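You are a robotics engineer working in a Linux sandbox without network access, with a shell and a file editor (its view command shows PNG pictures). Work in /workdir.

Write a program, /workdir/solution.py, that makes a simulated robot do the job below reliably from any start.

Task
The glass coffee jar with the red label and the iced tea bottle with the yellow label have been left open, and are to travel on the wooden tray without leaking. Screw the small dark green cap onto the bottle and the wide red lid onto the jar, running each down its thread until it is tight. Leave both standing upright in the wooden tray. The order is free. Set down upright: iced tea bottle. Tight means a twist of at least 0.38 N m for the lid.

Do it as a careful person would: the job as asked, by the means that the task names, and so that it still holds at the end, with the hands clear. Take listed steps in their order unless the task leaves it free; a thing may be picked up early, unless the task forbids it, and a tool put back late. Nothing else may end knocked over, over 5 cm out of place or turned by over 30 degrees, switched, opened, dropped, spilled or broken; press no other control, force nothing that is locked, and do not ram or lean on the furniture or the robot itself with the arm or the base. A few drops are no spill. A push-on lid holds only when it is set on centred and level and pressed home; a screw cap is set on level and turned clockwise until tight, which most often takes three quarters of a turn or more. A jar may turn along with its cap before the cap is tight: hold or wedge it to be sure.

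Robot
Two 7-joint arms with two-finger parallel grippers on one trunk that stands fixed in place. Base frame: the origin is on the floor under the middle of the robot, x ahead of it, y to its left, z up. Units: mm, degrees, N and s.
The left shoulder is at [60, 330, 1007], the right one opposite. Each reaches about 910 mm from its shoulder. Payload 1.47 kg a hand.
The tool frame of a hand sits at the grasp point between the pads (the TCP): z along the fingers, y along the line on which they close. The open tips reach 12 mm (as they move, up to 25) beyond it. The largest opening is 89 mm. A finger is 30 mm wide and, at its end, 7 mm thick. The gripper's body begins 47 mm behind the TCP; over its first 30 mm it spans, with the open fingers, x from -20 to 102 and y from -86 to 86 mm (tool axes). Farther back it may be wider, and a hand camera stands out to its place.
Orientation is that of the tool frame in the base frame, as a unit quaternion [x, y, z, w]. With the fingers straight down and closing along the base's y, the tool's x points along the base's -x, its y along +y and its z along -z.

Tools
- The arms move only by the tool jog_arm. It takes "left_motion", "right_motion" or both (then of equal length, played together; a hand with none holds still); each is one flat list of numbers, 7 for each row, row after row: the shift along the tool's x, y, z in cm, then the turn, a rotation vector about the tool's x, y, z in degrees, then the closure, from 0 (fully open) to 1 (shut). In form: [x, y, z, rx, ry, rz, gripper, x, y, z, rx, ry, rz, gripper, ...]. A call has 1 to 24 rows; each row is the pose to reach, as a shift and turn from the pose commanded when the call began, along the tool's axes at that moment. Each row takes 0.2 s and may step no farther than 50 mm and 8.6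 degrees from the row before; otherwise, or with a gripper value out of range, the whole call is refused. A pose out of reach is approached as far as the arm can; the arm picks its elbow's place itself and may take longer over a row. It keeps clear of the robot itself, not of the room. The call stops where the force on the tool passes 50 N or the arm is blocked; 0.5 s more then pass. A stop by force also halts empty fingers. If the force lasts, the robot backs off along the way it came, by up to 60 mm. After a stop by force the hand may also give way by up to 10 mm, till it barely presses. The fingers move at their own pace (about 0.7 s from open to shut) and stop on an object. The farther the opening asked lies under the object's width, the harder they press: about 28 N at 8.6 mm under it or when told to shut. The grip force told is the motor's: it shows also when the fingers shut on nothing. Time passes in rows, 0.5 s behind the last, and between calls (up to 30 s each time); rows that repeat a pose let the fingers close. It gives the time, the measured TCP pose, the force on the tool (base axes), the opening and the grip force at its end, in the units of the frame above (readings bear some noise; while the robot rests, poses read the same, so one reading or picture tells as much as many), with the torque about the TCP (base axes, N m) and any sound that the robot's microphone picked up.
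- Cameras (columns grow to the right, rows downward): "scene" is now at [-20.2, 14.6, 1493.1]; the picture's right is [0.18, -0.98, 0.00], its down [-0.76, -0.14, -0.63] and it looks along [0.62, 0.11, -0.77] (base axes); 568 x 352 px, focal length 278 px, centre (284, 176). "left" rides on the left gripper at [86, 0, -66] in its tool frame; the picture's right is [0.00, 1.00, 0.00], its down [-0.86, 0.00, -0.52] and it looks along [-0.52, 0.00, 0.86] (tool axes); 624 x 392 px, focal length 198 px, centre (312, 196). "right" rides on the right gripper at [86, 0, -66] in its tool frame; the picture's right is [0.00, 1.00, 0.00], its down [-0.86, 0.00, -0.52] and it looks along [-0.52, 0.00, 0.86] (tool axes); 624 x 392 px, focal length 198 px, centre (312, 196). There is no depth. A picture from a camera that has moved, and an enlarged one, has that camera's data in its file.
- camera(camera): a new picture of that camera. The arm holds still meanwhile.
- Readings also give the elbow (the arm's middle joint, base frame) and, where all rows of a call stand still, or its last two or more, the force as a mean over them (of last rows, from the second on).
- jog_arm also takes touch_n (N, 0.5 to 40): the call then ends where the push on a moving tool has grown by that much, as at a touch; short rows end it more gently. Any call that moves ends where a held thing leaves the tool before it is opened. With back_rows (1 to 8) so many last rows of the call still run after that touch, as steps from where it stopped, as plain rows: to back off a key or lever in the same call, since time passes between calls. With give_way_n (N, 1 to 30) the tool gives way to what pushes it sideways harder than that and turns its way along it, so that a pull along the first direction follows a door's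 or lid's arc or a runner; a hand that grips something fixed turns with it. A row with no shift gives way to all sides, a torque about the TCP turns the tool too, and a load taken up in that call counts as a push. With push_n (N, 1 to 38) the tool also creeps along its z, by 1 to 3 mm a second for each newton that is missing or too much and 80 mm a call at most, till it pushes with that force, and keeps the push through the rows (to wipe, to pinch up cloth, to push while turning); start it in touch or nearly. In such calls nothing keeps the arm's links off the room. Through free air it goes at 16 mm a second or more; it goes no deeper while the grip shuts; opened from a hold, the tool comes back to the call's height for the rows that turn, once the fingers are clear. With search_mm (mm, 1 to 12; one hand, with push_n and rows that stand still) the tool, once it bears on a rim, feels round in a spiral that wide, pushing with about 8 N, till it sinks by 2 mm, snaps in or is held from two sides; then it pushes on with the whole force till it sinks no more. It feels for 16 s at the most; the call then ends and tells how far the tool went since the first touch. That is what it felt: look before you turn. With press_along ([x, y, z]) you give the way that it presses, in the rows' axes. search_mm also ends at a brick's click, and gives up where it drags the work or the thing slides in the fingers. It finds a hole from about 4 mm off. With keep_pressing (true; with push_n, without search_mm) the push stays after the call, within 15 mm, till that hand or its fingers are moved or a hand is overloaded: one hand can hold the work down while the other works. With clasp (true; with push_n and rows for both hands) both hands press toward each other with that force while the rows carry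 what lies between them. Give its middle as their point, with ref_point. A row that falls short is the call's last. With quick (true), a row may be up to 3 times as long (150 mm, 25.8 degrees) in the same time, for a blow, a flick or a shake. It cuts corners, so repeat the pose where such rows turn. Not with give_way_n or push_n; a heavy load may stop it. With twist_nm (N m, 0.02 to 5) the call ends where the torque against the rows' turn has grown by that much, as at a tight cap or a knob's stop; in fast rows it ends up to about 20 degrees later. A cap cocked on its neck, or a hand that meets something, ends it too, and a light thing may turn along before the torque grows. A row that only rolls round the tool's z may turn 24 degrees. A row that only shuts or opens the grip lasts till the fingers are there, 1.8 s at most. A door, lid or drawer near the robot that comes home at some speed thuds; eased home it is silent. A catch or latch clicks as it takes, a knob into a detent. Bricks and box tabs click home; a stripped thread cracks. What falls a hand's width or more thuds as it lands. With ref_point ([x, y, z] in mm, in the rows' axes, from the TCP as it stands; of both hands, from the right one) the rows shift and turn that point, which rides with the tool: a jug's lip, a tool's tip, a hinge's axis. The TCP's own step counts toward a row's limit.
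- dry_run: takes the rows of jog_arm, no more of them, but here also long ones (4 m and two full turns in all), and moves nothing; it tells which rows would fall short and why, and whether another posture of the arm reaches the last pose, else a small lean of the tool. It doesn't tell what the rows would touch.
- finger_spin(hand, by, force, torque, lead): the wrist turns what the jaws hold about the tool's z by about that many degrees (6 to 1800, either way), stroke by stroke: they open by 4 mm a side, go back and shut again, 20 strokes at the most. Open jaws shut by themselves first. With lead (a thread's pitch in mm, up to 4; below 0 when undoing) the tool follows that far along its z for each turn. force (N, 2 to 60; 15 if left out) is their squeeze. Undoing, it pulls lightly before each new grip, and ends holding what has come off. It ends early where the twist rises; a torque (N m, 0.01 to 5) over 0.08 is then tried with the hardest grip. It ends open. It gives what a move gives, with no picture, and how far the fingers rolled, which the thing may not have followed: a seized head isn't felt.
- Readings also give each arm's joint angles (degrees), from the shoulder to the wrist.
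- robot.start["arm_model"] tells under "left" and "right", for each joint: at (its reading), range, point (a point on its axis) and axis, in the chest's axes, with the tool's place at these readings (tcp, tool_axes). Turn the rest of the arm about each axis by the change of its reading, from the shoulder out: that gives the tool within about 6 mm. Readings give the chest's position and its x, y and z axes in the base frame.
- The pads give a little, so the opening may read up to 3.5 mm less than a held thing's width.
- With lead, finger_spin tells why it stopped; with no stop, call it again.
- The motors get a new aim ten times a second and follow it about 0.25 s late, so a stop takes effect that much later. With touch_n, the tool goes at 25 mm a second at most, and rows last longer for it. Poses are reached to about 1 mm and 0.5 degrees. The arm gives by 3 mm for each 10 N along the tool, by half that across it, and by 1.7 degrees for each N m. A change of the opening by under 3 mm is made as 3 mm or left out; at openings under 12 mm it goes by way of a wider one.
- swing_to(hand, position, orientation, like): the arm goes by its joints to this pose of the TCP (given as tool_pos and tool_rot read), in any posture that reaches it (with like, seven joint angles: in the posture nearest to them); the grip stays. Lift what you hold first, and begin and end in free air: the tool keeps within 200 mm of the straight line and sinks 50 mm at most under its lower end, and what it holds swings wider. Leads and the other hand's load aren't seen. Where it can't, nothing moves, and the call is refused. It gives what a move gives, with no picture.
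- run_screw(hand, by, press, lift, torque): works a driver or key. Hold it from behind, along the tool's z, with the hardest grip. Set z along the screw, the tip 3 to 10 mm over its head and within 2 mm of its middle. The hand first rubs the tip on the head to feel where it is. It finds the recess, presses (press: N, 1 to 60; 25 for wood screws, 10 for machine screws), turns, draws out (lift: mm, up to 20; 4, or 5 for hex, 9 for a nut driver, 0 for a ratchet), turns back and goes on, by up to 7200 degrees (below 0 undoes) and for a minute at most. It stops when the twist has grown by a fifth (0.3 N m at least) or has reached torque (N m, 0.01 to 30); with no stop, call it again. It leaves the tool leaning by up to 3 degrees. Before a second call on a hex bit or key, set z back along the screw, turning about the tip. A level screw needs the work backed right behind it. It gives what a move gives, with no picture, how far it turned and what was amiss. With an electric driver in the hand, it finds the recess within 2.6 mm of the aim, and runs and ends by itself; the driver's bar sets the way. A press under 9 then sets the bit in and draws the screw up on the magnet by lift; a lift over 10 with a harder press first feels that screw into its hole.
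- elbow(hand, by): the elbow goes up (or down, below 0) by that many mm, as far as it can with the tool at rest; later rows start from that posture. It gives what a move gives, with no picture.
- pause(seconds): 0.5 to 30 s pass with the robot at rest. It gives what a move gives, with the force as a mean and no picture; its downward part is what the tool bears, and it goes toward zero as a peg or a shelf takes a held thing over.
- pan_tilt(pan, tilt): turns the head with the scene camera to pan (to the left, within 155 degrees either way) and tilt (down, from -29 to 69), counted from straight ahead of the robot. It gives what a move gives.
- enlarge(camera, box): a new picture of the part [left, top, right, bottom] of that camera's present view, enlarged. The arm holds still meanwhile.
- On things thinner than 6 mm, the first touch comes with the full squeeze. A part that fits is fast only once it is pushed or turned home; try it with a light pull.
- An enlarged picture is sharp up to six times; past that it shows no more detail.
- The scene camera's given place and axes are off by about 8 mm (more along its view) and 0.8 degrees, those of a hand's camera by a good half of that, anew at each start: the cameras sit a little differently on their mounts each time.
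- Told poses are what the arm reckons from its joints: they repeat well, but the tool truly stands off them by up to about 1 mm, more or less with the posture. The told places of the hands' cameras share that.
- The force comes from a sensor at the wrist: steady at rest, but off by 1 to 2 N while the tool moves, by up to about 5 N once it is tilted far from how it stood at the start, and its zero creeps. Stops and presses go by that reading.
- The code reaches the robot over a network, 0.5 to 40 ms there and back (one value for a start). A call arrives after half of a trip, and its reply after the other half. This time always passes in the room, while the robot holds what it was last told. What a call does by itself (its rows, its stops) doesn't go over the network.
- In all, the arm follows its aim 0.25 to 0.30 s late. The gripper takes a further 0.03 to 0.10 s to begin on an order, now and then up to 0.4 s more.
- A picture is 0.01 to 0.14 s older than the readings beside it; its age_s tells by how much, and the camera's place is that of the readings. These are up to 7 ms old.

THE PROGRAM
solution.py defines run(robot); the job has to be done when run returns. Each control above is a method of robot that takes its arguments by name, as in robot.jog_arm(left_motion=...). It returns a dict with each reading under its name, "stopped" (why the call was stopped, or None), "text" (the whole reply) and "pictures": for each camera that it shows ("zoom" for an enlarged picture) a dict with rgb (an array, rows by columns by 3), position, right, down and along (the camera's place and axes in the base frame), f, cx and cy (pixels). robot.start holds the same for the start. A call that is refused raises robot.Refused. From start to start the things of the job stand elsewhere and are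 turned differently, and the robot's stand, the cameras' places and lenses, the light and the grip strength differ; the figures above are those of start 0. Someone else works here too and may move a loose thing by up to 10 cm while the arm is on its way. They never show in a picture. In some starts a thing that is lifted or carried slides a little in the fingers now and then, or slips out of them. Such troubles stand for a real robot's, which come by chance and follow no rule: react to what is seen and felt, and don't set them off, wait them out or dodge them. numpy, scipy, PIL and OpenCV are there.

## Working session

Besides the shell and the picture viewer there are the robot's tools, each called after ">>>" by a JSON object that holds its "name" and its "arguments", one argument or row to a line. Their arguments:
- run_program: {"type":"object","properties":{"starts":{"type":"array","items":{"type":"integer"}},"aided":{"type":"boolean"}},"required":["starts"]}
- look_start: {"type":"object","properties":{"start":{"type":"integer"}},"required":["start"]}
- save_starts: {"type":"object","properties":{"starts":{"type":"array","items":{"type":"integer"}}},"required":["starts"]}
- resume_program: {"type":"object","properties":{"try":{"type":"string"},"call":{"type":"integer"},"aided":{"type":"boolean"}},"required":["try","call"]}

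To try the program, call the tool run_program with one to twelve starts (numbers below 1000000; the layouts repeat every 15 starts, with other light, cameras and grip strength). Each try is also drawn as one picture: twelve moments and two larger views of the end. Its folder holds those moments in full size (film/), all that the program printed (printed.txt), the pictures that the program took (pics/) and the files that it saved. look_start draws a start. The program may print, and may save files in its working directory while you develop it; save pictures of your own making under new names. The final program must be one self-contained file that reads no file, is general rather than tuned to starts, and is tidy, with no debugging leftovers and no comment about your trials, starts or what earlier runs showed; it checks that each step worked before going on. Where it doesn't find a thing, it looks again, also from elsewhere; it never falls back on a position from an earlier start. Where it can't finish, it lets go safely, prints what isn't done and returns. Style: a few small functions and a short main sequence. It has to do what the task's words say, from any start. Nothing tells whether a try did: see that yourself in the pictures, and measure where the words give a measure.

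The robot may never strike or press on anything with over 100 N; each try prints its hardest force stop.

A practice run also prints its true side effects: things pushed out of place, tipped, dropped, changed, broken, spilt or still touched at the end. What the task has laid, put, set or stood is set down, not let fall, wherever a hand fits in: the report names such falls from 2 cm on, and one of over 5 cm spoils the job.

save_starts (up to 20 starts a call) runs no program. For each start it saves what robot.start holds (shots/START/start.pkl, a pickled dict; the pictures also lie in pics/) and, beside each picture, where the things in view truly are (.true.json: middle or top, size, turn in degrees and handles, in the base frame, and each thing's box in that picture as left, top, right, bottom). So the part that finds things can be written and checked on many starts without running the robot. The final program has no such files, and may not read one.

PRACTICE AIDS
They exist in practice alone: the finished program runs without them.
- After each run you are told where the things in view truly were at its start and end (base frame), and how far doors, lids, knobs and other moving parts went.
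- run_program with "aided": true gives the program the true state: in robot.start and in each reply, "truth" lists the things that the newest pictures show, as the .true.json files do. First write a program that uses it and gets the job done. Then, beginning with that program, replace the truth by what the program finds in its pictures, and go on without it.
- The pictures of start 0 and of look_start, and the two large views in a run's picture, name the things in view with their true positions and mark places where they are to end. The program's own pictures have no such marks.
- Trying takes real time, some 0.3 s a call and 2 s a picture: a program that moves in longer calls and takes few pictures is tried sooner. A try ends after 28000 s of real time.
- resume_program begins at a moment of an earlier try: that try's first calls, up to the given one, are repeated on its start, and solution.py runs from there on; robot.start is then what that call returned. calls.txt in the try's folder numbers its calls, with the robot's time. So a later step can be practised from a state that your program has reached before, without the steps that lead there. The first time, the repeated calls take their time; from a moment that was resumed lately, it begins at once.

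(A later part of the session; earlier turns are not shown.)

```bash
cd /workdir && cat runs/014_start5/log.txt | cut -c1-210
```

```text
#1 t=1.3 pan r 0 {'pan': 0, 'tilt': 48} [ 300.3 -111.  1262.2] F [ 0.1  0.  -0.1] T 0.0 gap 88.9 0.1 
#2 t=2.9 jog l 5  [ 330.   300.6 1270.2] F [ 0.3 -0.2 -0.2] T 0.0 gap 88.9 0.0 
#3 t=6.0 jog l 13  [ 366.3  341.4 1259.8] F [-0.2  0.3 -0.2] T 0.01 gap 88.9 0.0 
#4 t=9.0 jog l 12  [ 400.3  379.8 1250.2] F [-0.5  1.2  0.2] T -0.09 gap 88.9 0.1 
#5 t=9.7 jog l 1  [ 400.5  379.8 1250.2] F [-0.6  1.3  0.3] T -0.09 gap 88.9 0.1 
#6 picture d001 left calibrate
#7 t=11.8 jog r 5  [ 330.4 -299.9 1270.2] F [ 0.4  0.4 -0.4] T 0.0 gap 88.9 0.1 
#8 t=14.9 jog r 13  [ 366.3 -341.2 1259.7] F [ 0.2  0.1 -0.4] T 0.02 gap 88.9 0.1 
#9 t=17.9 jog r 12  [ 400.4 -380.6 1250.1] F [ 0.   0.  -0.5] T 0.0 gap 88.9 0.1 
#10 t=18.7 jog r 1  [ 400.5 -380.4 1250. ] F [ 0.1  0.1 -0.2] T 0.0 gap 88.9 0.1 
#11 picture d002 right calibrate
>> pick_cap
#12 picture d003 scene survey
   FIND green cap [ 438.8 -266.1  900. ] (0.61, 1.0) shift [-111.2 -266.1    0. ] ERR [-1.2  3.9  0. ]
#13 picture d004 scene pick_cap
   FIND iced tea bottle [ 553.  -105.4  900. ] (0.63, 1.0) shift [   3.  -105.4    0. ] ERR [-4.   4.6  0. ]
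   FIND coffee jar [526.5  25.1 900. ] (0.32, 1.0) shift [-23.5  25.1   0. ] ERR [-2.5  5.1  0. ]
#14 t=20.4 jog r 1  [ 400.5 -380.4 1250. ] F [ 0.1  0.  -0.2] T 0.0 gap 65.0 0.0 
#15 t=22.0 jog r 5  [ 437.9 -265.7 1170.9] F [0.2 0.2 0.2] T 0.02 gap 65.0 0.1 
#16 picture d005 right pick_cap
   FIND green cap [ 440.  -272.7  900. ] (0.48, 1.0) shift [ 1.2 -6.6  0. ] ERR [-0.  -2.7  0. ]
#17 t=22.8 jog r 1  [ 440.3 -272.7 1168.7] F [ 0.1  0.  -0.7] T 0.0 gap 65.0 0.1 
#18 t=31.4 jog r 20 {'touch_n': 6} [ 439.4 -273.1  970.6] F [ 0.3  0.1 -0.3] T 0.02 gap 65.0 0.0 
#19 picture d006 right pick_cap
   FIND green cap [ 440.  -270.6  900. ] (0.5, 1.0) shift [0. 2. 0.] ERR [ 0.  -0.6  0. ]
#20 t=32.3 jog r 1  [ 439.7 -270.6  959.5] F [ 0.2  0.  -0.2] T 0.0 gap 65.0 0.1 
#21 t=34.2 jog r 4 {'touch_n': 6} [ 440.4 -270.5  926.9] F [ 0.2  0.1 -0.3] T 0.0 gap 65.0 0.1 
#22 t=35.0 jog r 1  [ 440.4 -270.4  927.1] F [ 0.3  0.1 -0.2] T 0.01 gap 65.0 0.0 
#23 t=36.1 jog r 1  [ 440.5 -270.5  927.1] F [ 0.4  0.  -0.3] T 0.01 gap 39.9 21.9 
#24 t=38.1 jog r 7  [ 440.9 -270.2 1169.6] F [ 0.6  0.  -0.7] T 0.0 gap 39.9 21.3 
#25 t=39.4 jog r 4  [ 419.5 -399.5 1200.4] F [ 0.5  0.2 -0.5] T -0.01 gap 39.9 21.9 
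>> hold_vessel
#26 picture d007 scene survey
   FIND iced tea bottle [ 552.3 -105.4  900. ] (0.63, 1.0) shift [   2.3 -105.4    0. ] ERR [-4.7  4.6  0. ]
#27 picture d008 scene hold_vessel
   FIND coffee jar [527.2  24.3 900. ] (0.32, 1.0) shift [-22.8  24.3   0. ] ERR [-1.8  4.3  0. ]
#28 t=40.5 jog l 1  [ 400.4  379.8 1250.2] F [-0.8  1.3  0.5] T -0.08 gap 88.9 0.0 
#29 t=44.4 swi l 0 {'hand': 'left'} [ 479.8  100.1 1249.7] F [-1.6  2.   0.5] T -0.21 gap 88.9 0.0 
#30 t=46.2 jog l 6  [ 454.1 -120.7 1170.9] F [-1.2  1.6  1.7] T -0.25 gap 88.9 0.2 
#31 picture d009 left hold_vessel
   FIND iced tea bottle [ 559.6 -110.3  900. ] (0.42, 1.0) shift [ 7.4 -5.   0. ] ERR [ 2.6 -0.3  0. ]
#32 t=47.5 jog l 3  [ 460.9 -124.6 1170. ] F [-1.6  1.7  1.2] T -0.28 gap 88.9 0.1 
#33 t=54.9 jog l 18 {'touch_n': 6} [ 461.8 -126.   997.9] F [-1.9  1.6  1.1] T -0.28 gap 88.9 0.1 
#34 picture d010 left hold_vessel
   FIND iced tea bottle [ 558.6 -109.5  900. ] (0.61, 1.0) shift [-1.1  0.8  0. ] ERR [1.6 0.5 0. ]
#35 t=57.5 jog l 5 {'touch_n': 6} [ 504.3 -116.9  998.4] F [-1.8  1.5  1. ] T -0.28 gap 88.9 0.2 
#36 picture d011 left hold_vessel
   FIND iced tea bottle [ 558.1 -110.7  900. ] (0.56, 1.0) shift [-0.5 -1.2  0. ] ERR [ 1.1 -0.7  0. ]
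#37 t=58.6 jog l 1  [ 502.6 -119.2  997.2] F [-1.6  2.   1. ] T -0.33 gap 88.9 0.0 
#38 t=59.3 jog l 1  [ 504.4 -118.9  998.5] F [-1.6  1.6  0.7] T -0.27 gap 88.9 0.0 
#39 t=60.1 jog l 1  [ 503.2 -118.8  998. ] F [-1.6  1.3  0.7] T -0.23 gap 88.9 0.1 
#40 t=62.9 jog l 6 {'touch_n': 6} [ 558.9 -109.5  997.5] F [-1.8  1.4  0.9] T -0.25 gap 88.9 0.0 
#41 t=63.6 jog l 1  [ 557.5 -111.8  998.8] F [-1.7  1.8  0.8] T -0.3 gap 88.9 0.1 
#42 t=64.4 jog l 1  [ 558.8 -110.5  997.8] F [-1.7  1.5  1.1] T -0.26 gap 88.9 0.1 
#43 t=65.1 jog l 1  [ 557.6 -110.7  997.3] F [-1.6  1.6  1. ] T -0.26 gap 88.9 0.0 
#44 t=65.9 jog l 1  [ 558.6 -110.6  998.8] F [-1.5  1.6  1. ] T -0.27 gap 88.9 0.1 
#45 t=67.6 jog l 1  [ 558.1 -110.3  998.8] F [-2.   2.1  1.6] T -0.31 gap 63.5 22.3 
>> set_cap_on
#46 t=70.1 jog r 9  [ 558.7 -110.3 1168.9] F [ 0.4  0.1 -0.6] T 0.0 gap 39.9 22.3 
#47 picture d012 right set_cap_on
   FIND green cap [ 559.1 -110.3 1142.7] (0.45, 1.0) shift [ 0.4 -0.   0.6] ERR [0.1 0.7 0.7]
#48 t=72.1 jog r 1  [ 557.5 -109.6 1137.6] F [ 0.4  0.3 -0.5] T 0.0 gap 39.9 21.7 
#49 t=73.6 jog r 1  [ 558.  -111.9 1136.8] F [ 0.4  0.  -0.4] T 0.0 gap 39.9 22.0 
#50 t=74.4 jog r 1  [ 558.4 -110.2 1137. ] F [ 0.4  0.1 -0.3] T 0.0 gap 39.9 22.1 
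#51 t=75.2 jog r 1  [ 556.6 -110.1 1137.8] F [ 0.3  0.3 -0.4] T -0.01 gap 39.9 21.7 
#52 t=77.3 jog r 8 {'touch_n': 3} [ 557.7 -110.3 1121.6] F [ 0.2  0.2 -0.1] T 0.01 gap 39.9 22.2 
#53 t=78.4 jog r 3 {'touch_n': 3} [ 557.6 -110.4 1121.6] F [0.3 0.2 0.1] T 0.01 gap 39.9 21.8 
>> run_down
#54 t=79.3 jog r 1  [ 557.8 -109.4 1121.7] F [ 0.3  0.1 -0.4] T 0.01 gap 53.2 0.0 
#55 t=80.1 jog r 1  [ 558.1 -111.  1122.3] F [ 0.4  0.2 -0.3] T 0.01 gap 53.2 0.1 
#56 t=81.3 jog r 1  [ 557.8 -110.6 1122.2] F [ 0.   0.7 -0.2] T 0.01 gap 39.9 21.8 
#57 t=85.8 jog r 20 {'push_n': 5, 'twist_nm': 0.15} [ 557.5 -110.5 1121.3] F [0.9 1.4 4.8] T 0.02 gap 39.9 22.2 
#58 t=87.2 jog r 1  [ 557.5 -110.5 1121.3] F [ 0.2  0.2 -0.5] T 0.0 gap 53.2 0.1 
#59 t=90.2 jog r 12  [ 558.5 -110.8 1117.5] F [ 0.3  0.4 -0.5] T 0.0 gap 53.2 0.2 
#60 t=90.9 jog r 1  [ 557.4 -111.1 1121.4] F [ 0.6  0.2 -0.5] T 0.0 gap 53.2 0.1 
#61 t=91.7 jog r 1  [ 558.8 -109.7 1121.5] F [ 0.4  0.1 -0.5] T 0.0 gap 53.2 0.0 
#62 t=92.4 jog r 1  [ 557.7 -111.1 1121.5] F [ 0.   0.2 -0.7] T 0.0 gap 53.2 0.1 
#63 t=93.9 jog r 1  [ 557.4 -110.9 1121.6] F [-0.4  0.3 -0.4] T 0.0 gap 40.3 21.7 
#64 t=98.6 jog r 20 {'push_n': 5, 'twist_nm': 0.15} [ 557.1 -110.2 1120.4] F [-0.2  0.   4.5] T 0.04 gap 40.3 21.7 
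#65 t=100.0 jog r 1  [ 557.  -110.2 1120.4] F [ 0.3  0.2 -0.3] T 0.01 gap 53.2 0.0 
#66 t=102.9 jog r 12  [ 558.6 -110.9 1116.7] F [ 0.5  0.1 -0.4] T 0.0 gap 53.2 0.0 
#67 t=103.7 jog r 1  [ 558.1 -110.4 1120.4] F [ 0.6  0.3 -0.4] T 0.02 gap 53.2 0.0 
#68 t=104.6 jog r 1  [ 558.  -110.1 1120.4] F [ 0.4  0.6 -0.3] T 0.01 gap 39.9 22.3 
#69 t=109.2 jog r 20 {'push_n': 5, 'twist_nm': 0.15} [ 558.1 -110.6 1119.4] F [ 0.6 -0.1  4.5] T 0.05 gap 39.9 22.3 
#70 t=110.6 jog r 1  [ 558.1 -111.  1119.4] F [ 0.4  0.3 -0.5] T 0.02 gap 53.2 0.1 
#71 t=113.5 jog r 12  [ 558.3 -109.5 1115.3] F [ 0.3  0.2 -0.3] T 0.0 gap 53.2 0.2 
#72 t=114.3 jog r 1  [ 558.1 -111.  1118.9] F [ 0.5  0.5 -0.4] T 0.0 gap 53.2 0.1 
#73 t=115.0 jog r 1  [ 557.9 -109.8 1120.2] F [ 0.5  0.4 -0.5] T 0.01 gap 53.2 0.0 
#74 t=115.8 jog r 1  [ 557.9 -110.8 1119. ] F [ 0.4  0.1 -0.2] T 0.01 gap 53.2 0.1 
#75 t=117.5 jog r 1  [ 557.4 -110.5 1119.2] F [-0.3  0.2 -0.2] T 0.0 gap 40.3 22.0 
#76 t=118.8 jog r 20 {'push_n': 5, 'twist_nm': 0.15} [ 557.5 -110.5 1119.1] F [0.8 1.1 0.3] T -0.14 gap 40.3 21.5 
>> tighten
#77 t=119.8 jog r 1  [ 557.5 -110.5 1119. ] F [ 0.4  0.3 -0.4] T 0.01 gap 52.4 0.1 
#78 t=120.8 jog r 2  [ 558.1 -110.7 1119.2] F [ 0.3  0.2 -0.4] T 0.0 gap 52.4 0.1 
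#79 t=122.3 jog r 1  [ 557.7 -110.3 1119.3] F [ 0.3  0.5 -0.3] T 0.01 gap 40.3 21.9 
#80 t=123.4 jog r 3  [ 557.7 -110.3 1119.3] F [ 0.  -0.2 -0.2] T 0.2 gap 40.3 21.8 
#81 t=124.6 jog r 3  [ 557.7 -110.4 1119.3] F [ 0.6  0.1 -0.4] T 0.19 gap 40.3 21.4 
#82 t=125.7 jog r 3  [ 557.6 -110.3 1119.3] F [ 0.5  0.1 -0.3] T 0.21 gap 40.3 21.6 
#83 t=126.9 jog r 3  [ 557.6 -110.3 1119.3] F [-0.2  0.5 -0.3] T 0.24 gap 40.3 21.6 
#84 t=128.0 jog r 3  [ 558.  -110.3 1119.5] F [ 1.2  0.7 -0.5] T 0.28 gap 40.3 21.2 
#85 t=129.2 jog r 3  [ 558.1 -110.3 1119.5] F [ 1.3  0.4 -0.6] T 0.28 gap 40.3 21.9 
#86 t=130.4 jog r 3  [ 558.1 -110.3 1119.5] F [ 1.5  0.2 -0.4] T 0.31 gap 40.3 21.6 
#87 t=131.5 jog r 3  [ 558.1 -110.3 1119.5] F [ 1.2  0.2 -0.3] T 0.35 gap 40.3 21.3 
#88 t=132.7 jog r 3  [ 558.1 -110.3 1119.5] F [ 1.  -0.2 -0.4] T 0.37 gap 40.3 21.9 
#89 t=133.8 jog r 3  [ 558.1 -110.3 1119.5] F [ 1.  -0.1 -0.3] T 0.37 gap 40.3 21.8 
#90 t=135.0 jog r 3  [ 558.1 -110.4 1119.5] F [ 0.3 -0.7 -0.4] T 0.37 gap 40.3 21.5 
#91 t=136.1 jog r 3  [ 558.  -110.4 1119.5] F [ 0.2 -0.7 -0.6] T 0.37 gap 40.3 22.2 
#92 t=137.3 jog r 3  [ 558.  -110.4 1119.5] F [ 0.  -0.8 -0.4] T 0.37 gap 40.3 21.8 
#93 t=138.5 jog r 3  [ 558.1 -110.5 1119.5] F [ 0.5 -0.8 -0.1] T 0.55 gap 40.3 22.2 
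>> leave_cap
#94 t=139.7 jog r 13 {'touch_n': 4} [ 558.2 -110.5 1119.6] F [ 0.1  0.2 -0.7] T 0.24 gap 40.3 21.5 
#95 t=140.8 jog r 1  [ 558.3 -110.5 1120. ] F [ 0.2  0.1 -0.5] T 0.01 gap 64.2 0.1 
#96 t=141.8 jog r 2  [ 558.3 -110.6 1169.7] F [ 0.4  0.2 -0.6] T 0.0 gap 64.2 0.1 
#97 t=144.9 jog r 9  [ 400.3 -380.  1249.9] F [ 0.5  0.2 -0.4] T -0.01 gap 64.2 0.0 
>> release_vessel
#98 t=145.9 jog l 1  [ 558.1 -110.9  998.8] F [-1.7  1.4  1.2] T -0.24 gap 88.9 0.0 
#99 t=147.4 jog l 5  [ 458.5 -122.2  998.2] F [-1.6  1.4  1.3] T -0.26 gap 88.9 0.1 
#100 t=149.0 jog l 5  [ 459.1 -122.3 1170.1] F [-1.5  1.4  1.2] T -0.25 gap 88.9 0.0 
#101 t=151.6 jog l 6  [ 480.1   99.2 1249.5] F [-1.8  1.9  0.7] T -0.18 gap 88.9 0.1 
#102 t=155.4 swi l 0 {'hand': 'left'} [ 400.6  379.  1249.8] F [-0.7  1.1  0.6] T -0.08 gap 88.9 0.0 
>> carry
#103 picture d013 scene survey
   FIND green cap [ 554.4 -105.  1091.5] (0.3, 1.0) shift [   4.4 -105.     0. ] ERR [-2.6  6.   0.5]
#104 picture d014 scene carry
   FIND coffee jar [527.2  25.1 900. ] (0.34, 1.0) shift [-22.8  25.1   0. ] ERR [-1.8  5.1  0. ]
#105 picture d015 scene survey
   TRAY Tray(middle=array([810., -90., 909.]), yaw=90)
#106 t=156.7 jog r 1  [ 400.6 -379.4 1250. ] F [ 0.7  0.1 -0.5] T 0.0 gap 64.2 0.0 
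#107 t=159.4 jog r 7  [ 505.2 -128.4 1213.5] F [ 0.3  0.1 -0.2] T 0.02 gap 64.2 0.0 
#108 picture d016 right carry
   FIND green cap [ 557.3 -111.7 1091.5] (0.44, 1.0) shift [ 2.9 -6.6  0. ] ERR [ 0.3 -0.7  0.5]
   TRAY Tray(middle=array([815., -95., 909.]), yaw=90)
#109 t=161.6 jog r 2  [ 507.3 -132.4 1153.5] F [ 0.3  0.3 -0.3] T -0.02 gap 64.2 0.1 
#110 picture d017 right carry
   FIND green cap [ 556.2 -111.4 1091.5] (0.41, 1.0) shift [-1.1  0.3  0. ] ERR [-0.8 -0.4  0.5]
   TRAY Tray(middle=array([815., -95., 909.]), yaw=90)
#111 t=165.4 jog r 8 {'touch_n': 6} [ 553.  -113.  1103.5] F [ 0.6  0.5 -0.4] T -0.01 gap 64.2 0.1 
#112 t=167.1 jog r 1  [ 552.8 -113.  1103.5] F [ 0.3  0.7 -0.5] T -0.02 gap 40.3 22.2 
#113 t=168.7 jog r 5  [ 553.5 -113.2 1184.8] F [ 0.7  0.1 -4.5] T 0.02 gap 40.3 22.2 
#114 t=171.0 jog r 9  [ 750.8 -216.7 1184. ] F [ 0.5  0.6 -4.1] T -0.04 gap 40.3 22.2 
#115 picture d018 right carry
   TRAY Tray(middle=array([820., -80., 909.]), yaw=87)
#116 t=174.9 jog r 15 {'touch_n': 3} [ 750.2 -216.  1141.1] F [ 0.5  0.2 -4.5] T 0.0 gap 40.3 22.0 
#117 t=177.9 jog r 14 {'touch_n': 3} [ 751.1 -215.5 1112.7] F [ 0.7  0.1 -2.7] T -0.01 gap 40.3 22.0 
#118 t=179.0 jog r 5 {'touch_n': 3} [ 751.6 -216.  1112.6] F [ 1.2 -0.1 -2. ] T 0.0 gap 40.3 21.5 
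#119 t=180.1 jog r 11 {'touch_n': 3} [ 751.1 -216.  1112.7] F [ 0.9  0.  -1.5] T 0.01 gap 40.3 21.9 
#120 t=181.0 jog r 1  [ 751.1 -215.7 1112.6] F [ 0.3  0.2 -0.4] T 0.0 gap 65.4 0.1 
#121 t=182.5 jog r 4  [ 711.8 -221.7 1173.3] F [ 0.5  0.  -0.2] T 0.01 gap 65.4 0.0 
#122 picture d019 right carry
#123 t=184.5 jog r 3  [ 613.6 -237.7 1233.1] F [ 0.5  0.3 -0.5] T -0.01 gap 65.4 0.1 
#124 t=186.5 jog r 7  [ 399.8 -379.1 1247.6] F [ 0.8  0.3 -0.7] T -0.01 gap 65.4 0.1 
   FIND green cap [ 754.8 -216.4 1100.5] (0.35, 1.0) shift [-0.2 -1.4  0. ] ERR [-2.2 -0.4  0.5]
>> pick_cap
#125 picture d020 scene survey
   FIND red lid [540.5 172.5 900. ] (0.55, 1.0) shift [ -9.5 172.5   0. ] ERR [-2.5  2.5  0. ]
#126 picture d021 scene pick_cap
   FIND green cap [ 746.8 -208.4 1100.5] (0.64, 1.0) shift [ 196.8 -208.4    0. ] ERR [-10.2   7.6   0.5]
   FIND coffee jar [526.5  25.1 900. ] (0.32, 1.0) shift [-23.5  25.1   0. ] ERR [-2.5  5.1  0. ]
#127 t=188.4 jog l 1  [ 400.3  380.1 1249.8] F [-0.5  1.   0.6] T -0.08 gap 88.9 0.0 
#128 t=191.1 jog l 7  [ 540.5  173.6 1170.3] F [0.  0.  0.2] T 0.0 gap 88.9 0.1 
#129 picture d022 left pick_cap
   FIND red lid [544.7 168.7 900. ] (0.32, 1.0) shift [ 4.2 -3.9  0. ] ERR [ 1.7 -1.3  0. ]
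#130 t=192.7 jog l 1  [ 544.8  167.9 1169.4] F [ 0.1 -0.1  0.5] T 0.0 gap 88.9 0.0 
#131 t=201.3 jog l 20 {'touch_n': 6} [544.1 168.8 970.2] F [0.  0.  0.4] T -0.01 gap 88.9 0.0 
#132 picture d023 left pick_cap
   FIND red lid [542.8 169.1 900. ] (0.43, 1.0) shift [-1.8  0.4  0. ] ERR [-0.2 -0.9  0. ]
#133 t=202.2 jog l 1  [543.1 169.8 960.1] F [ 0.  -0.4  0.4] T 0.0 gap 88.9 0.1 
#134 t=203.0 jog l 1  [542.7 168.5 959.9] F [-0.1 -0.3  0.3] T -0.01 gap 88.9 0.1 
#135 t=203.8 jog l 1  [542.8 168.6 959.8] F [-0.1 -0.4  0.3] T -0.01 gap 88.9 0.0 
#136 t=205.8 jog l 4 {'touch_n': 6} [542.8 169.3 922.5] F [ 0.1 -0.3  0.5] T 0.0 gap 88.9 0.0 
#137 t=206.6 jog l 1  [542.8 169.3 922.8] F [ 0.  -0.2  0.4] T 0.0 gap 88.9 0.1 
#138 t=208.1 jog l 1  [542.8 169.3 922.9] F [ 0.1 -0.2  0.5] T 0.0 gap 65.7 21.8 
#139 t=210.0 jog l 7  [ 543.2  169.  1169. ] F [ 0.2 -0.2  0. ] T 0.0 gap 65.7 21.7 
#140 t=212.0 jog l 7  [ 419.5  399.3 1201.1] F [ 0.1 -0.2  0.5] T 0.0 gap 65.7 21.7 
>> hold_vessel
#141 picture d024 scene survey
   FIND coffee jar [527.2  25.8 900. ] (0.32, 1.0) shift [-22.8  25.8   0. ] ERR [-1.8  5.8  0. ]
#142 picture d025 scene hold_vessel
   FIND green cap [ 746.2 -207.8 1100.5] (0.65, 1.0) shift [ 196.2 -207.8    0. ] ERR [-10.8   8.2   0.5]
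#143 t=213.9 jog r 1  [ 399.7 -379.3 1250.2] F [ 0.6  0.  -0.3] T 0.02 gap 88.9 0.0 
!! hold_vessel Refused('it found no way there; nothing moved')
>> hold_vessel
#145 picture d026 scene survey
   FIND coffee jar [535.3  25.  900. ] (0.32, 0.96) shift [-14.7  25.    0. ] ERR [6.3 5.  0. ]
#146 picture d027 scene hold_vessel
   FIND green cap [ 746.8 -209.  1100.5] (0.65, 1.0) shift [ 196.8 -209.     0. ] ERR [-10.2   7.    0.5]
#147 t=214.9 jog r 1  [ 399.7 -379.3 1250. ] F [ 0.5  0.  -0.4] T 0.02 gap 88.9 0.1 
#148 t=218.6 swi r 0 {'hand': 'right'} [ 479.8 -100.4 1250.1] F [ 0.1  0.1 -0.5] T -0.01 gap 88.9 0.0 
#149 t=220.1 jog r 4  [ 435.5   22.8 1169.1] F [ 0.3  0.  -0.1] T 0.01 gap 88.9 0.0 
#150 picture d028 right hold_vessel
   FIND coffee jar [528.9  19.5 900. ] (0.27, 1.0) shift [-6.5 -5.6  0. ] ERR [-0.1 -0.5  0. ]
#151 t=221.3 jog r 3  [ 429.5   15.8 1171.5] F [ 0.3  0.  -0.4] T 0.01 gap 88.9 0.2 
#152 t=228.8 jog r 18 {'touch_n': 6} [428.7  16.5 997.7] F [ 0.4  0.1 -0.4] T -0.02 gap 88.9 0.0 
#153 picture d029 right hold_vessel
   FIND coffee jar [529.1  20.  900. ] (0.42, 1.0) shift [0.3 0.5 0. ] ERR [0.1 0.  0. ]
#154 t=231.3 jog r 5 {'touch_n': 6} [474.2  18.4 997.6] F [ 0.6  0.2 -0.8] T -0.04 gap 88.9 0.1 
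#155 picture d030 right hold_vessel
   FIND coffee jar [528.9  19.8 900. ] (0.36, 0.87) shift [-0.2 -0.2  0. ] ERR [-0.1 -0.2  0. ]
#156 t=232.2 jog r 1  [474.1  18.5 997.6] F [ 0.6  0.2 -0.8] T -0.03 gap 88.9 0.0 
#157 t=235.1 jog r 6 {'touch_n': 6} [529.1  18.9 998.7] F [ 0.3  0.1 -0.4] T -0.01 gap 88.9 0.1 
#158 t=235.8 jog r 1  [528.6  20.4 997.7] F [ 0.2  0.3 -0.3] T -0.03 gap 88.9 0.0 
#159 t=236.6 jog r 1  [528.7  20.2 997.8] F [ 0.1  0.1 -0.2] T -0.01 gap 88.9 0.1 
#160 t=238.1 jog r 1  [528.7  20.3 997.8] F [ 0.1  0.4 -0.2] T -0.02 gap 79.0 22.2 
>> set_cap_on
#161 t=240.7 jog l 10  [ 529.7   20.2 1172.4] F [0.2 0.4 0.8] T 0.0 gap 65.7 22.5 
#162 picture d031 left set_cap_on
   FIND red lid [ 528.5   20.5 1149.5] (0.4, 1.0) shift [-1.2  0.3 -0.4] ERR [-0.5  1.5 -0.5]
#163 t=242.1 jog l 2  [ 529.8   20.4 1092.8] F [0.1 0.  0.2] T -0.01 gap 65.7 21.7 
#164 t=242.9 jog l 1  [ 529.7   20.5 1093.8] F [0.1 0.1 0.2] T 0.0 gap 65.7 22.0 
#165 t=245.9 jog l 12 {'touch_n': 3} [ 529.9   19.7 1066.3] F [0.  0.2 0.5] T 0.01 gap 65.7 22.2 
#166 t=246.9 jog l 2 {'touch_n': 3} [ 529.8   19.7 1066.3] F [-0.7  0.5  0.8] T 0.04 gap 65.7 21.8 
>> run_down
#167 t=247.8 jog l 1  [ 529.9   19.6 1066.3] F [ 0.  -0.1  0.4] T 0.0 gap 77.5 0.0 
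#168 t=248.6 jog l 1  [ 528.4   20.  1065.9] F [ 0.  -0.1  0.3] T -0.01 gap 77.5 0.0 
#169 t=250.1 jog l 1  [ 528.5   19.7 1066.4] F [ 0.3 -0.5  3. ] T 0.0 gap 65.7 22.4 
#170 t=256.2 jog l 20 {'push_n': 5, 'twist_nm': 0.15} [ 528.7   20.2 1065.5] F [-0.4 -0.2  4.7] T 0.06 gap 65.7 21.7 
#171 t=257.6 jog l 1  [ 528.7   20.3 1065.4] F [ 0.1 -0.1  0.6] T 0.0 gap 77.5 0.1 
#172 t=260.6 jog l 12  [ 528.2   20.3 1062.9] F [ 0.2 -0.1  0.3] T 0.0 gap 77.5 0.0 
#173 t=261.4 jog l 1  [ 529.    19.2 1065.3] F [ 0.3 -0.1  0.1] T -0.01 gap 77.5 0.0 
#174 t=262.1 jog l 1  [ 528.2   20.5 1064.8] F [0.3 0.  0.3] T 0.0 gap 77.5 0.0 
#175 t=262.9 jog l 1  [ 529.2   19.2 1064.9] F [ 0.1 -0.2  0.4] T 0.0 gap 77.5 0.0 
#176 t=264.4 jog l 1  [ 529.1   19.3 1065.1] F [ 0.1 -0.2  0.7] T 0.01 gap 65.7 21.8 
#177 t=269.3 jog l 20 {'push_n': 5, 'twist_nm': 0.15} [ 528.7   19.3 1064.1] F [-0.6  0.9  4.6] T 0.07 gap 65.7 21.7 
#178 t=270.7 jog l 1  [ 528.6   19.3 1064.1] F [0.3 0.  0.4] T 0.0 gap 77.5 0.0 
#179 t=273.7 jog l 12  [ 529.5   21.1 1060.8] F [0.7 0.5 0.3] T -0.01 gap 77.5 0.1 
#180 t=274.4 jog l 1  [ 527.7   18.8 1064.1] F [0.5 0.1 0.2] T -0.01 gap 77.5 0.1 
#181 t=275.2 jog l 1  [ 529.2   20.5 1063.9] F [ 0.3 -0.1  0.4] T 0.0 gap 77.5 0.1 
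#182 t=275.9 jog l 1  [ 528.    19.9 1064.2] F [ 0.4 -0.2  0.3] T 0.0 gap 77.5 0.1 
#183 t=277.4 jog l 1  [ 528.8   19.5 1064.5] F [ 0.1 -0.7  0.3] T 0.0 gap 65.4 21.9 
#184 t=283.2 jog l 20 {'push_n': 5, 'twist_nm': 0.15} [ 529.    19.8 1063.6] F [ 0.1 -0.2  5.4] T 0.06 gap 65.4 22.0 
#185 t=284.6 jog l 1  [ 528.9   19.8 1063.5] F [0.3 0.1 0.3] T 0.0 gap 78.3 0.1 
#186 t=287.5 jog l 12  [ 527.5   20.1 1060.1] F [0.4 0.  0.1] T -0.01 gap 78.3 0.1 
#187 t=288.3 jog l 1  [ 528.9   20.5 1063.7] F [ 0.4 -0.1  0.2] T 0.0 gap 78.3 0.0 
#188 t=289.0 jog l 1  [ 528.9   19.4 1063.4] F [0.1 0.1 0.8] T 0.0 gap 78.3 0.0 
#189 t=289.8 jog l 1  [ 528.9   20.7 1063.6] F [ 0.4 -0.1  0.2] T 0.0 gap 78.3 0.1 
#190 t=291.5 jog l 1  [ 528.8   20.4 1063.9] F [ 3.  -0.7  2.5] T 0.01 gap 64.2 21.6 
#191 t=292.7 jog l 20 {'push_n': 5, 'twist_nm': 0.15} [ 529.    20.2 1063.7] F [1.1 0.1 1. ] T -0.22 gap 64.2 21.6 
>> tighten
#192 t=293.6 jog l 1  [ 528.9   20.2 1063.7] F [0.4 0.  0.3] T 0.0 gap 77.5 0.2 
#193 t=294.4 jog l 1  [ 529.1   20.4 1063.5] F [ 0.4 -0.2  0.2] T 0.0 gap 77.5 0.0 
#194 t=295.1 jog l 1  [ 528.    19.  1063.9] F [0.5 0.  0.5] T -0.01 gap 77.5 0.0 
#195 t=295.9 jog l 1  [ 528.8   20.2 1062.9] F [ 0.1 -0.2 -0.2] T -0.01 gap 77.5 0.1 
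#196 t=296.7 jog l 1  [ 529.2   20.5 1064.2] F [0.1 0.  0.2] T -0.01 gap 77.5 0.1 
#197 t=298.2 jog l 1  [ 529.    20.4 1064.4] F [1.7 0.4 1.8] T -0.05 gap 65.4 21.8 
#198 t=299.3 jog l 3  [ 529.1   20.2 1064.3] F [ 0.9 -0.1  3.2] T 0.17 gap 65.4 22.1 
#199 t=300.5 jog l 3  [ 529.1   20.2 1064.3] F [1.1 0.6 2.5] T 0.26 gap 65.4 21.6 
#200 t=301.6 jog l 3  [ 529.1   20.2 1064.3] F [1.9 0.7 2.3] T 0.3 gap 65.4 21.9 
#201 t=302.8 jog l 3  [ 529.4   20.1 1064.3] F [0.  0.9 0.9] T 0.3 gap 65.4 22.2 
#202 t=303.9 jog l 3  [ 529.4   20.2 1064.3] F [ 1.2 -0.4  0.3] T 0.35 gap 65.4 22.1 
#203 t=305.1 jog l 3  [ 529.    20.2 1064.2] F [1.  0.5 2.1] T 0.37 gap 65.4 22.0 
#204 t=306.2 jog l 3  [ 529.5   20.  1064.3] F [1.2 0.2 0.7] T 0.29 gap 65.4 22.4 
#205 t=307.4 jog l 3  [ 529.2   20.1 1064.2] F [ 2.8 -0.5  0.4] T 0.48 gap 65.4 22.1 
#206 t=308.6 jog l 3  [ 529.2   20.  1064.2] F [ 3.3 -0.6  0.2] T 0.54 gap 65.4 21.8 
>> leave_cap
#207 t=309.9 jog l 13 {'touch_n': 4} [ 529.3   19.8 1064.4] F [ 1.1 -0.3  0.3] T 0.2 gap 65.4 22.4 
#208 t=311.0 jog l 1  [ 528.4   20.5 1064.5] F [ 0.2 -0.1  0.2] T -0.01 gap 88.5 0.1 
#209 t=312.2 jog l 3  [ 528.8   20.7 1169.5] F [0.3 0.  0.4] T 0.0 gap 88.5 0.0 
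#210 t=315.5 jog l 10  [ 402.3  378.9 1251.9] F [-0.4  1.4  0.6] T -0.11 gap 88.5 0.2 
>> release_vessel
#211 t=316.5 jog r 1  [528.   20.1 998.2] F [ 0.3  0.3 -0.4] T -0.06 gap 88.9 0.0 
#212 t=318.0 jog r 5  [428.7  18.9 998.5] F [ 0.1 -0.2 -0.7] T 0.02 gap 88.9 0.1 
#213 t=319.6 jog r 5  [ 428.9   18.  1169.6] F [ 0.7  0.1 -0.2] T -0.02 gap 88.9 0.1 
#214 t=320.9 jog r 4  [ 479.7  -98.6 1249.5] F [ 0.4  1.  -0.4] T -0.1 gap 88.9 0.0 
#215 t=324.7 swi r 0 {'hand': 'right'} [ 400.1 -379.8 1249.7] F [ 0.9  0.1 -0.5] T 0.0 gap 88.9 0.0 
>> carry
#216 picture d032 scene survey
   FIND red lid [ 522.    23.6 1041. ] (0.26, 1.0) shift [-28.   23.6   0. ] ERR [-6.   3.6  0. ]
#217 picture d033 scene carry
   FIND green cap [ 746.2 -208.4 1100.5] (0.65, 1.0) shift [ 196.2 -208.4    0. ] ERR [-10.8   7.6   0.5]
#218 picture d034 scene survey
   TRAY Tray(middle=array([810., -90., 909.]), yaw=90)
#219 t=326.7 jog l 1  [ 401.2  380.1 1251.7] F [-0.5  1.1  0.6] T -0.09 gap 88.5 0.0 
#220 t=329.8 jog l 9  [ 476.8   54.  1168.9] F [-0.5  1.8  0.3] T -0.14 gap 88.5 0.0 
#221 picture d035 left carry
   FIND red lid [ 528.    20.5 1041. ] (0.34, 1.0) shift [ 6.  -3.1  0. ] ERR [0.  0.5 0. ]
   TRAY Tray(middle=array([820., -85., 909.]), yaw=90)
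#222 t=331.9 jog l 2  [ 483.4   49.2 1107.5] F [-0.7  1.9  0.5] T -0.14 gap 88.5 0.1 
#223 picture d036 left carry
   FIND red lid [ 527.3   19.7 1041. ] (0.34, 1.0) shift [-0.8 -0.8  0. ] ERR [-0.7 -0.3  0. ]
   TRAY Tray(middle=array([815., -85., 909.]), yaw=87)
#224 t=335.7 jog l 7 {'touch_n': 6} [ 523.9   22.3 1057.4] F [-0.7  1.7  0.3] T -0.11 gap 88.5 0.1 
#225 t=337.4 jog l 1  [ 523.9   22.6 1057.7] F [-0.8  2.2  0.5] T -0.12 gap 65.4 21.7 
#226 t=339.0 jog l 5  [ 524.7   22.1 1139.7] F [-0.5  1.5 -5. ] T -0.11 gap 65.4 22.2 
#227 t=341.5 jog l 10  [ 757.    39.7 1141.3] F [-0.6  1.8 -4.3] T -0.18 gap 65.4 21.6 
#228 picture d037 left carry
   TRAY Tray(middle=array([ 820., -105.,  909.]), yaw=87)
#229 t=345.3 jog l 15 {'touch_n': 3} [ 757.9   38.2 1096.3] F [-0.7  1.6 -4.6] T -0.13 gap 65.4 22.0 
#230 t=348.4 jog l 14 {'touch_n': 3} [ 757.3   39.8 1067.1] F [-0.5  1.1 -2.4] T -0.13 gap 65.4 21.6 
#231 t=349.5 jog l 5 {'touch_n': 3} [ 757.7   39.4 1067. ] F [-0.6  1.4 -1.3] T -0.15 gap 65.4 21.2 
#232 t=350.7 jog l 13 {'touch_n': 3} [ 757.2   39.4 1067. ] F [-0.4  1.  -0.8] T -0.12 gap 65.4 22.2 
#233 t=351.8 jog l 1  [ 757.2   40.  1067. ] F [-0.8  1.4  0.6] T -0.12 gap 88.9 0.0 
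#234 t=353.2 jog l 4  [ 720.1   55.  1126.2] F [-0.7  1.6  0.3] T -0.14 gap 88.9 0.1 
#235 picture d038 left carry
#236 t=354.5 jog l 3  [ 627.7   94.4 1186.7] F [-1.   1.8  0.5] T -0.14 gap 88.9 0.1 
#237 t=357.1 jog l 10  [ 399.8  379.7 1249.5] F [-0.2  1.1  0.4] T -0.09 gap 88.9 0.1 
   FIND red lid None None shift None 
!! carry Trouble('the red lid is not where it was')
>> carry
#238 picture d039 scene survey
   FIND red lid [ 774.1   43.9 1041. ] (0.41, 1.0) shift [224.1  43.9   0. ] ERR [12.1  6.9 -9. ]
#239 picture d040 scene carry
   FIND green cap [ 747.4 -208.4 1100.5] (0.64, 1.0) shift [ 197.4 -208.4    0. ] ERR [-9.6  7.6  0.5]
#240 picture d041 scene survey
   TRAY Tray(middle=array([810., -90., 909.]), yaw=90)
#241 t=358.3 jog l 1  [ 400.   379.5 1249.9] F [-0.3  1.1  0.5] T -0.09 gap 88.9 0.1 
#242 t=361.4 jog l 12  [ 724.5   64.5 1167.2] F [-0.7  1.6  0.1] T -0.14 gap 88.9 0.0 
#243 picture d042 left carry
   FIND red lid None None shift None 
#244 t=362.3 jog l 1  [ 724.5   64.7 1167.7] F [-0.7  1.6  0.5] T -0.14 gap 88.9 0.0 
#245 t=363.6 jog l 4  [ 686.7   79.3 1226.7] F [-0.6  1.6  0.1] T -0.15 gap 88.9 0.1 
#246 picture d043 left carry
#247 t=365.6 jog l 3  [ 595.4  116.1 1286.7] F [-0.6  1.6  0.4] T -0.14 gap 88.9 0.1 
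#248 t=368.8 jog l 9  [ 399.5  379.2 1249.9] F [-0.4  1.   0.3] T -0.08 gap 88.9 0.0 
!! carry Trouble('the red lid is not where it was')
>> carry
#249 picture d044 scene survey
   FIND red lid [ 774.    44.5 1041. ] (0.43, 1.0) shift [224.   44.5   0. ] ERR [12.   7.5 -9. ]
#250 picture d045 scene carry
   FIND green cap [ 746.8 -209.  1100.5] (0.66, 1.0) shift [ 196.8 -209.     0. ] ERR [-10.2   7.    0.5]
#251 picture d046 scene survey
   TRAY Tray(middle=array([810., -90., 909.]), yaw=90)
#252 t=370.7 jog l 1  [ 399.5  380.2 1250.1] F [-0.5  0.9  0.5] T -0.07 gap 88.9 0.0 
#253 t=373.8 jog l 12  [ 723.9   64.2 1167.4] F [-0.7  1.7  0.3] T -0.15 gap 88.9 0.1 
#254 picture d047 left carry
   FIND red lid None None shift None 
#255 t=374.7 jog l 1  [ 723.9   65.3 1167.5] F [-0.7  1.5  0.6] T -0.13 gap 88.9 0.1 
#256 t=376.0 jog l 4  [ 686.6   79.4 1227.2] F [-0.5  1.4  0. ] T -0.13 gap 88.9 0.1 
#257 picture d048 left carry
#258 t=378.0 jog l 3  [ 594.9  116.4 1286.4] F [-0.8  1.6  0.4] T -0.14 gap 88.9 0.0 
#259 t=381.2 jog l 9  [ 400.6  380.4 1250.5] F [-0.5  1.   0.6] T -0.08 gap 88.9 0.1 
!! carry Trouble('the red lid is not where it was')
>> carry
#260 picture d049 scene survey
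   FIND red lid [ 772.8   43.9 1041. ] (0.43, 1.0) shift [222.8  43.9   0. ] ERR [10.8  6.9 -9. ]
#261 picture d050 scene carry
   FIND green cap [ 748.  -209.  1100.5] (0.64, 1.0) shift [ 198. -209.    0.] ERR [-9.   7.   0.5]
#262 picture d051 scene survey
   TRAY Tray(middle=array([810., -90., 909.]), yaw=90)
#263 t=383.1 jog l 1  [ 399.5  381.2 1250.6] F [-0.4  0.8  0.6] T -0.07 gap 88.9 0.0 
#264 t=386.0 jog l 12  [ 723.6   63.6 1169.6] F [-0.7  1.7  1.6] T -0.14 gap 88.9 0.1 
#265 picture d052 left carry
   FIND red lid None None shift None 
#266 t=386.9 jog l 1  [ 723.2   63.8 1167.4] F [-0.8  1.3  0.3] T -0.11 gap 88.9 0.1 
#267 t=388.4 jog l 4  [ 686.4   79.3 1227.8] F [-1.1  1.6  0.4] T -0.12 gap 88.9 0.0 
#268 picture d053 left carry
#269 t=390.4 jog l 3  [ 594.6  115.7 1287.7] F [-0.9  1.5  0.3] T -0.12 gap 88.9 0.1 
#270 t=392.9 jog l 9  [ 399.2  380.4 1249.8] F [-0.4  0.7  0.7] T -0.06 gap 88.9 0.1 
!! carry Trouble('the red lid is not where it was')
>> check
#271 picture d054 scene survey
   TRAY Tray(middle=array([810., -90., 909.]), yaw=90)
#272 picture d055 scene survey
   FIND green cap [ 746.8 -208.4 1100.5] (0.65, 1.0) shift [ 196.8 -208.4    0. ] ERR [-10.2   7.6   0.5]
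```

```bash
cd /workdir && cat dev/mont.py; cat dev/data.py; cat dev/t6.py; R=runs/014_start5; python dev/mont.py /tmp/m.png 2 1 $R/d038_carry.pkl $R/d042_carry.pkl $R/d019_carry.pkl $R/d037_carry.pkl $R/d039_survey.pkl $R/d026_survey.pkl
```

```text
import sys,pickle,numpy as np
from PIL import Image
out,cols=sys.argv[1],int(sys.argv[2]); sc=float(sys.argv[3])
ims=[]
for f in sys.argv[4:]:
    im=Image.fromarray(pickle.load(open(f,'rb'))['pic']['rgb']) if f.endswith('.pkl') else Image.open(f).convert('RGB')
    ims.append(im.resize((int(im.width*sc),int(im.height*sc)),Image.LANCZOS))
w=max(i.width for i in ims);h=max(i.height for i in ims)
M=Image.new('RGB',(w*cols,h*((len(ims)+cols-1)//cols)))
for i,im in enumerate(ims): M.paste(im,((i%cols)*w,(i//cols)*h))
M.save(out)
import pickle,glob,os,numpy as np
RUNS=sorted(glob.glob('/workdir/runs/011_*')+glob.glob('/workdir/runs/012_*')+glob.glob('/workdir/runs/013_*'))
def files(run,tag): return sorted(glob.glob(f'{run}/d???_{tag}.pkl'))
def load(f): return pickle.load(open(f,'rb'))
def truth(d):
    o={}
    for t in [t for t in d['reply']['truth'] if t['name'] in ('iced tea bottle','coffee jar','tray','lid')]:
        k={'iced tea bottle':'bottle','coffee jar':'jar','tray':'tray'}.get(t['name']) or ('lid' if t['size'][0]>52 else 'cap')
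        o[k]=dict(t,c=np.array(t.get('centre',t.get('top'))))
    return o
import sys,time; sys.path.insert(0,'dev')
from data import *; from part1 import *; from vis import tool_of
import part1
np.set_printoptions(precision=1,suppress=True,linewidth=200)
def recal():
    CAL={}
    for r in RUNS:
        for f in files(r,'i_park'):
            d=load(f); CAL[r,d['cam']],q=camera_shift(View(d['pic']),*tool_of(d['pic']))
            if q<.55: print('cal',r,q)
    pickle.dump(CAL,open('dev/cal.pkl','wb'))
if 'cal' in sys.argv: recal()
CAL=pickle.load(open('dev/cal.pkl','rb'))
rng=np.random.default_rng(1)
SH=dict(cap=(CAP,7.4),lid=(LID,13),bottle=(BOTTLE,101.5),jar=(JAR,81.5))
def views(tag):
    for r in RUNS:
        for f in files(r,tag):
            d=load(f); p=d['pic']; tcp,R=tool_of(p)
            if d['cam']=='scene': yield r,View(p),truth(d),np.eye(3)
            else: yield r,View(p,R@CAL[r,d['cam']]),truth(d),R
def foot_of(T,k):
    foot=T[k]['c']-[0,0,SH[k][1]]
    if foot[2]<905: foot[2]=900
    return foot
def test(tag,k,span=(25,25,0),show=False):
    E=[];t0=time.time()
    for r,v,T,R in views(tag):
        if k not in T: continue
        foot=foot_of(T,k)
        g,q=match(v,SH[k][0],foot+rng.uniform(-.5,.5,3)*span,span)
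        E.append(np.r_[R.T@(g-foot),q*10])
        if show: print(r[-10:],E[-1])
    E=np.array(E); print(f'{tag:10s}{k:7s}',len(E),'mean',E.mean(0),'sd',E.std(0),'min',E.min(0),'max',E.max(0),'t %.2f'%((time.time()-t0)/len(E)))
def margin(tag,k,whole=True,span=130):
    out=[];t0=time.time(); orig=part1.colouring
    for r,v,T,R in views(tag):
        if k not in T: continue
        foot=foot_of(T,k); mid,sp=(level(WORK_AREA[0],foot[2]-900),WORK_AREA[1]) if whole else (foot,(span,span,0))
        g,q=match(v,SH[k][0],mid,sp)
        part1.colouring=lambda v,s,f: orig(v,s,f)*(apart(f,g if apart(g,foot)<40 else foot)>50)
        g2,q2=match(v,SH[k][0],mid,sp); part1.colouring=orig
        out.append((apart(g,foot),q*10,q2*10))
        if out[-1][0]>30: print('   wrong',r[-10:],g,foot,round(q,2))
    o=np.array(out); print(f'{tag:10s}{k:7s}',len(o),'err',o[:,0].max().round(),'true',np.sort(o[:,1])[:4],'false',np.sort(o[:,2])[-4:],'t %.2f'%((time.time()-t0)/len(o)/2))
if __name__=='__main__':
  for t,k in (('i_','cap'),('c_','lid')):
    for tag in ('caphigh','caplow','capat','caplift','wait','nhigh','chigh','cnear','placed'): test(t+tag,k)
    for tag in ('caplift','wait','nhigh'): test(t+tag,k,(6,6,6))
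  for t,k in (('i_','bottle'),('c_','jar')):
    for tag in ('vhigh','vpre','vnear'): test(t+tag,k)
  for k in SH:
    for tag in ('i_full','i_scene'): margin(tag,k)
```

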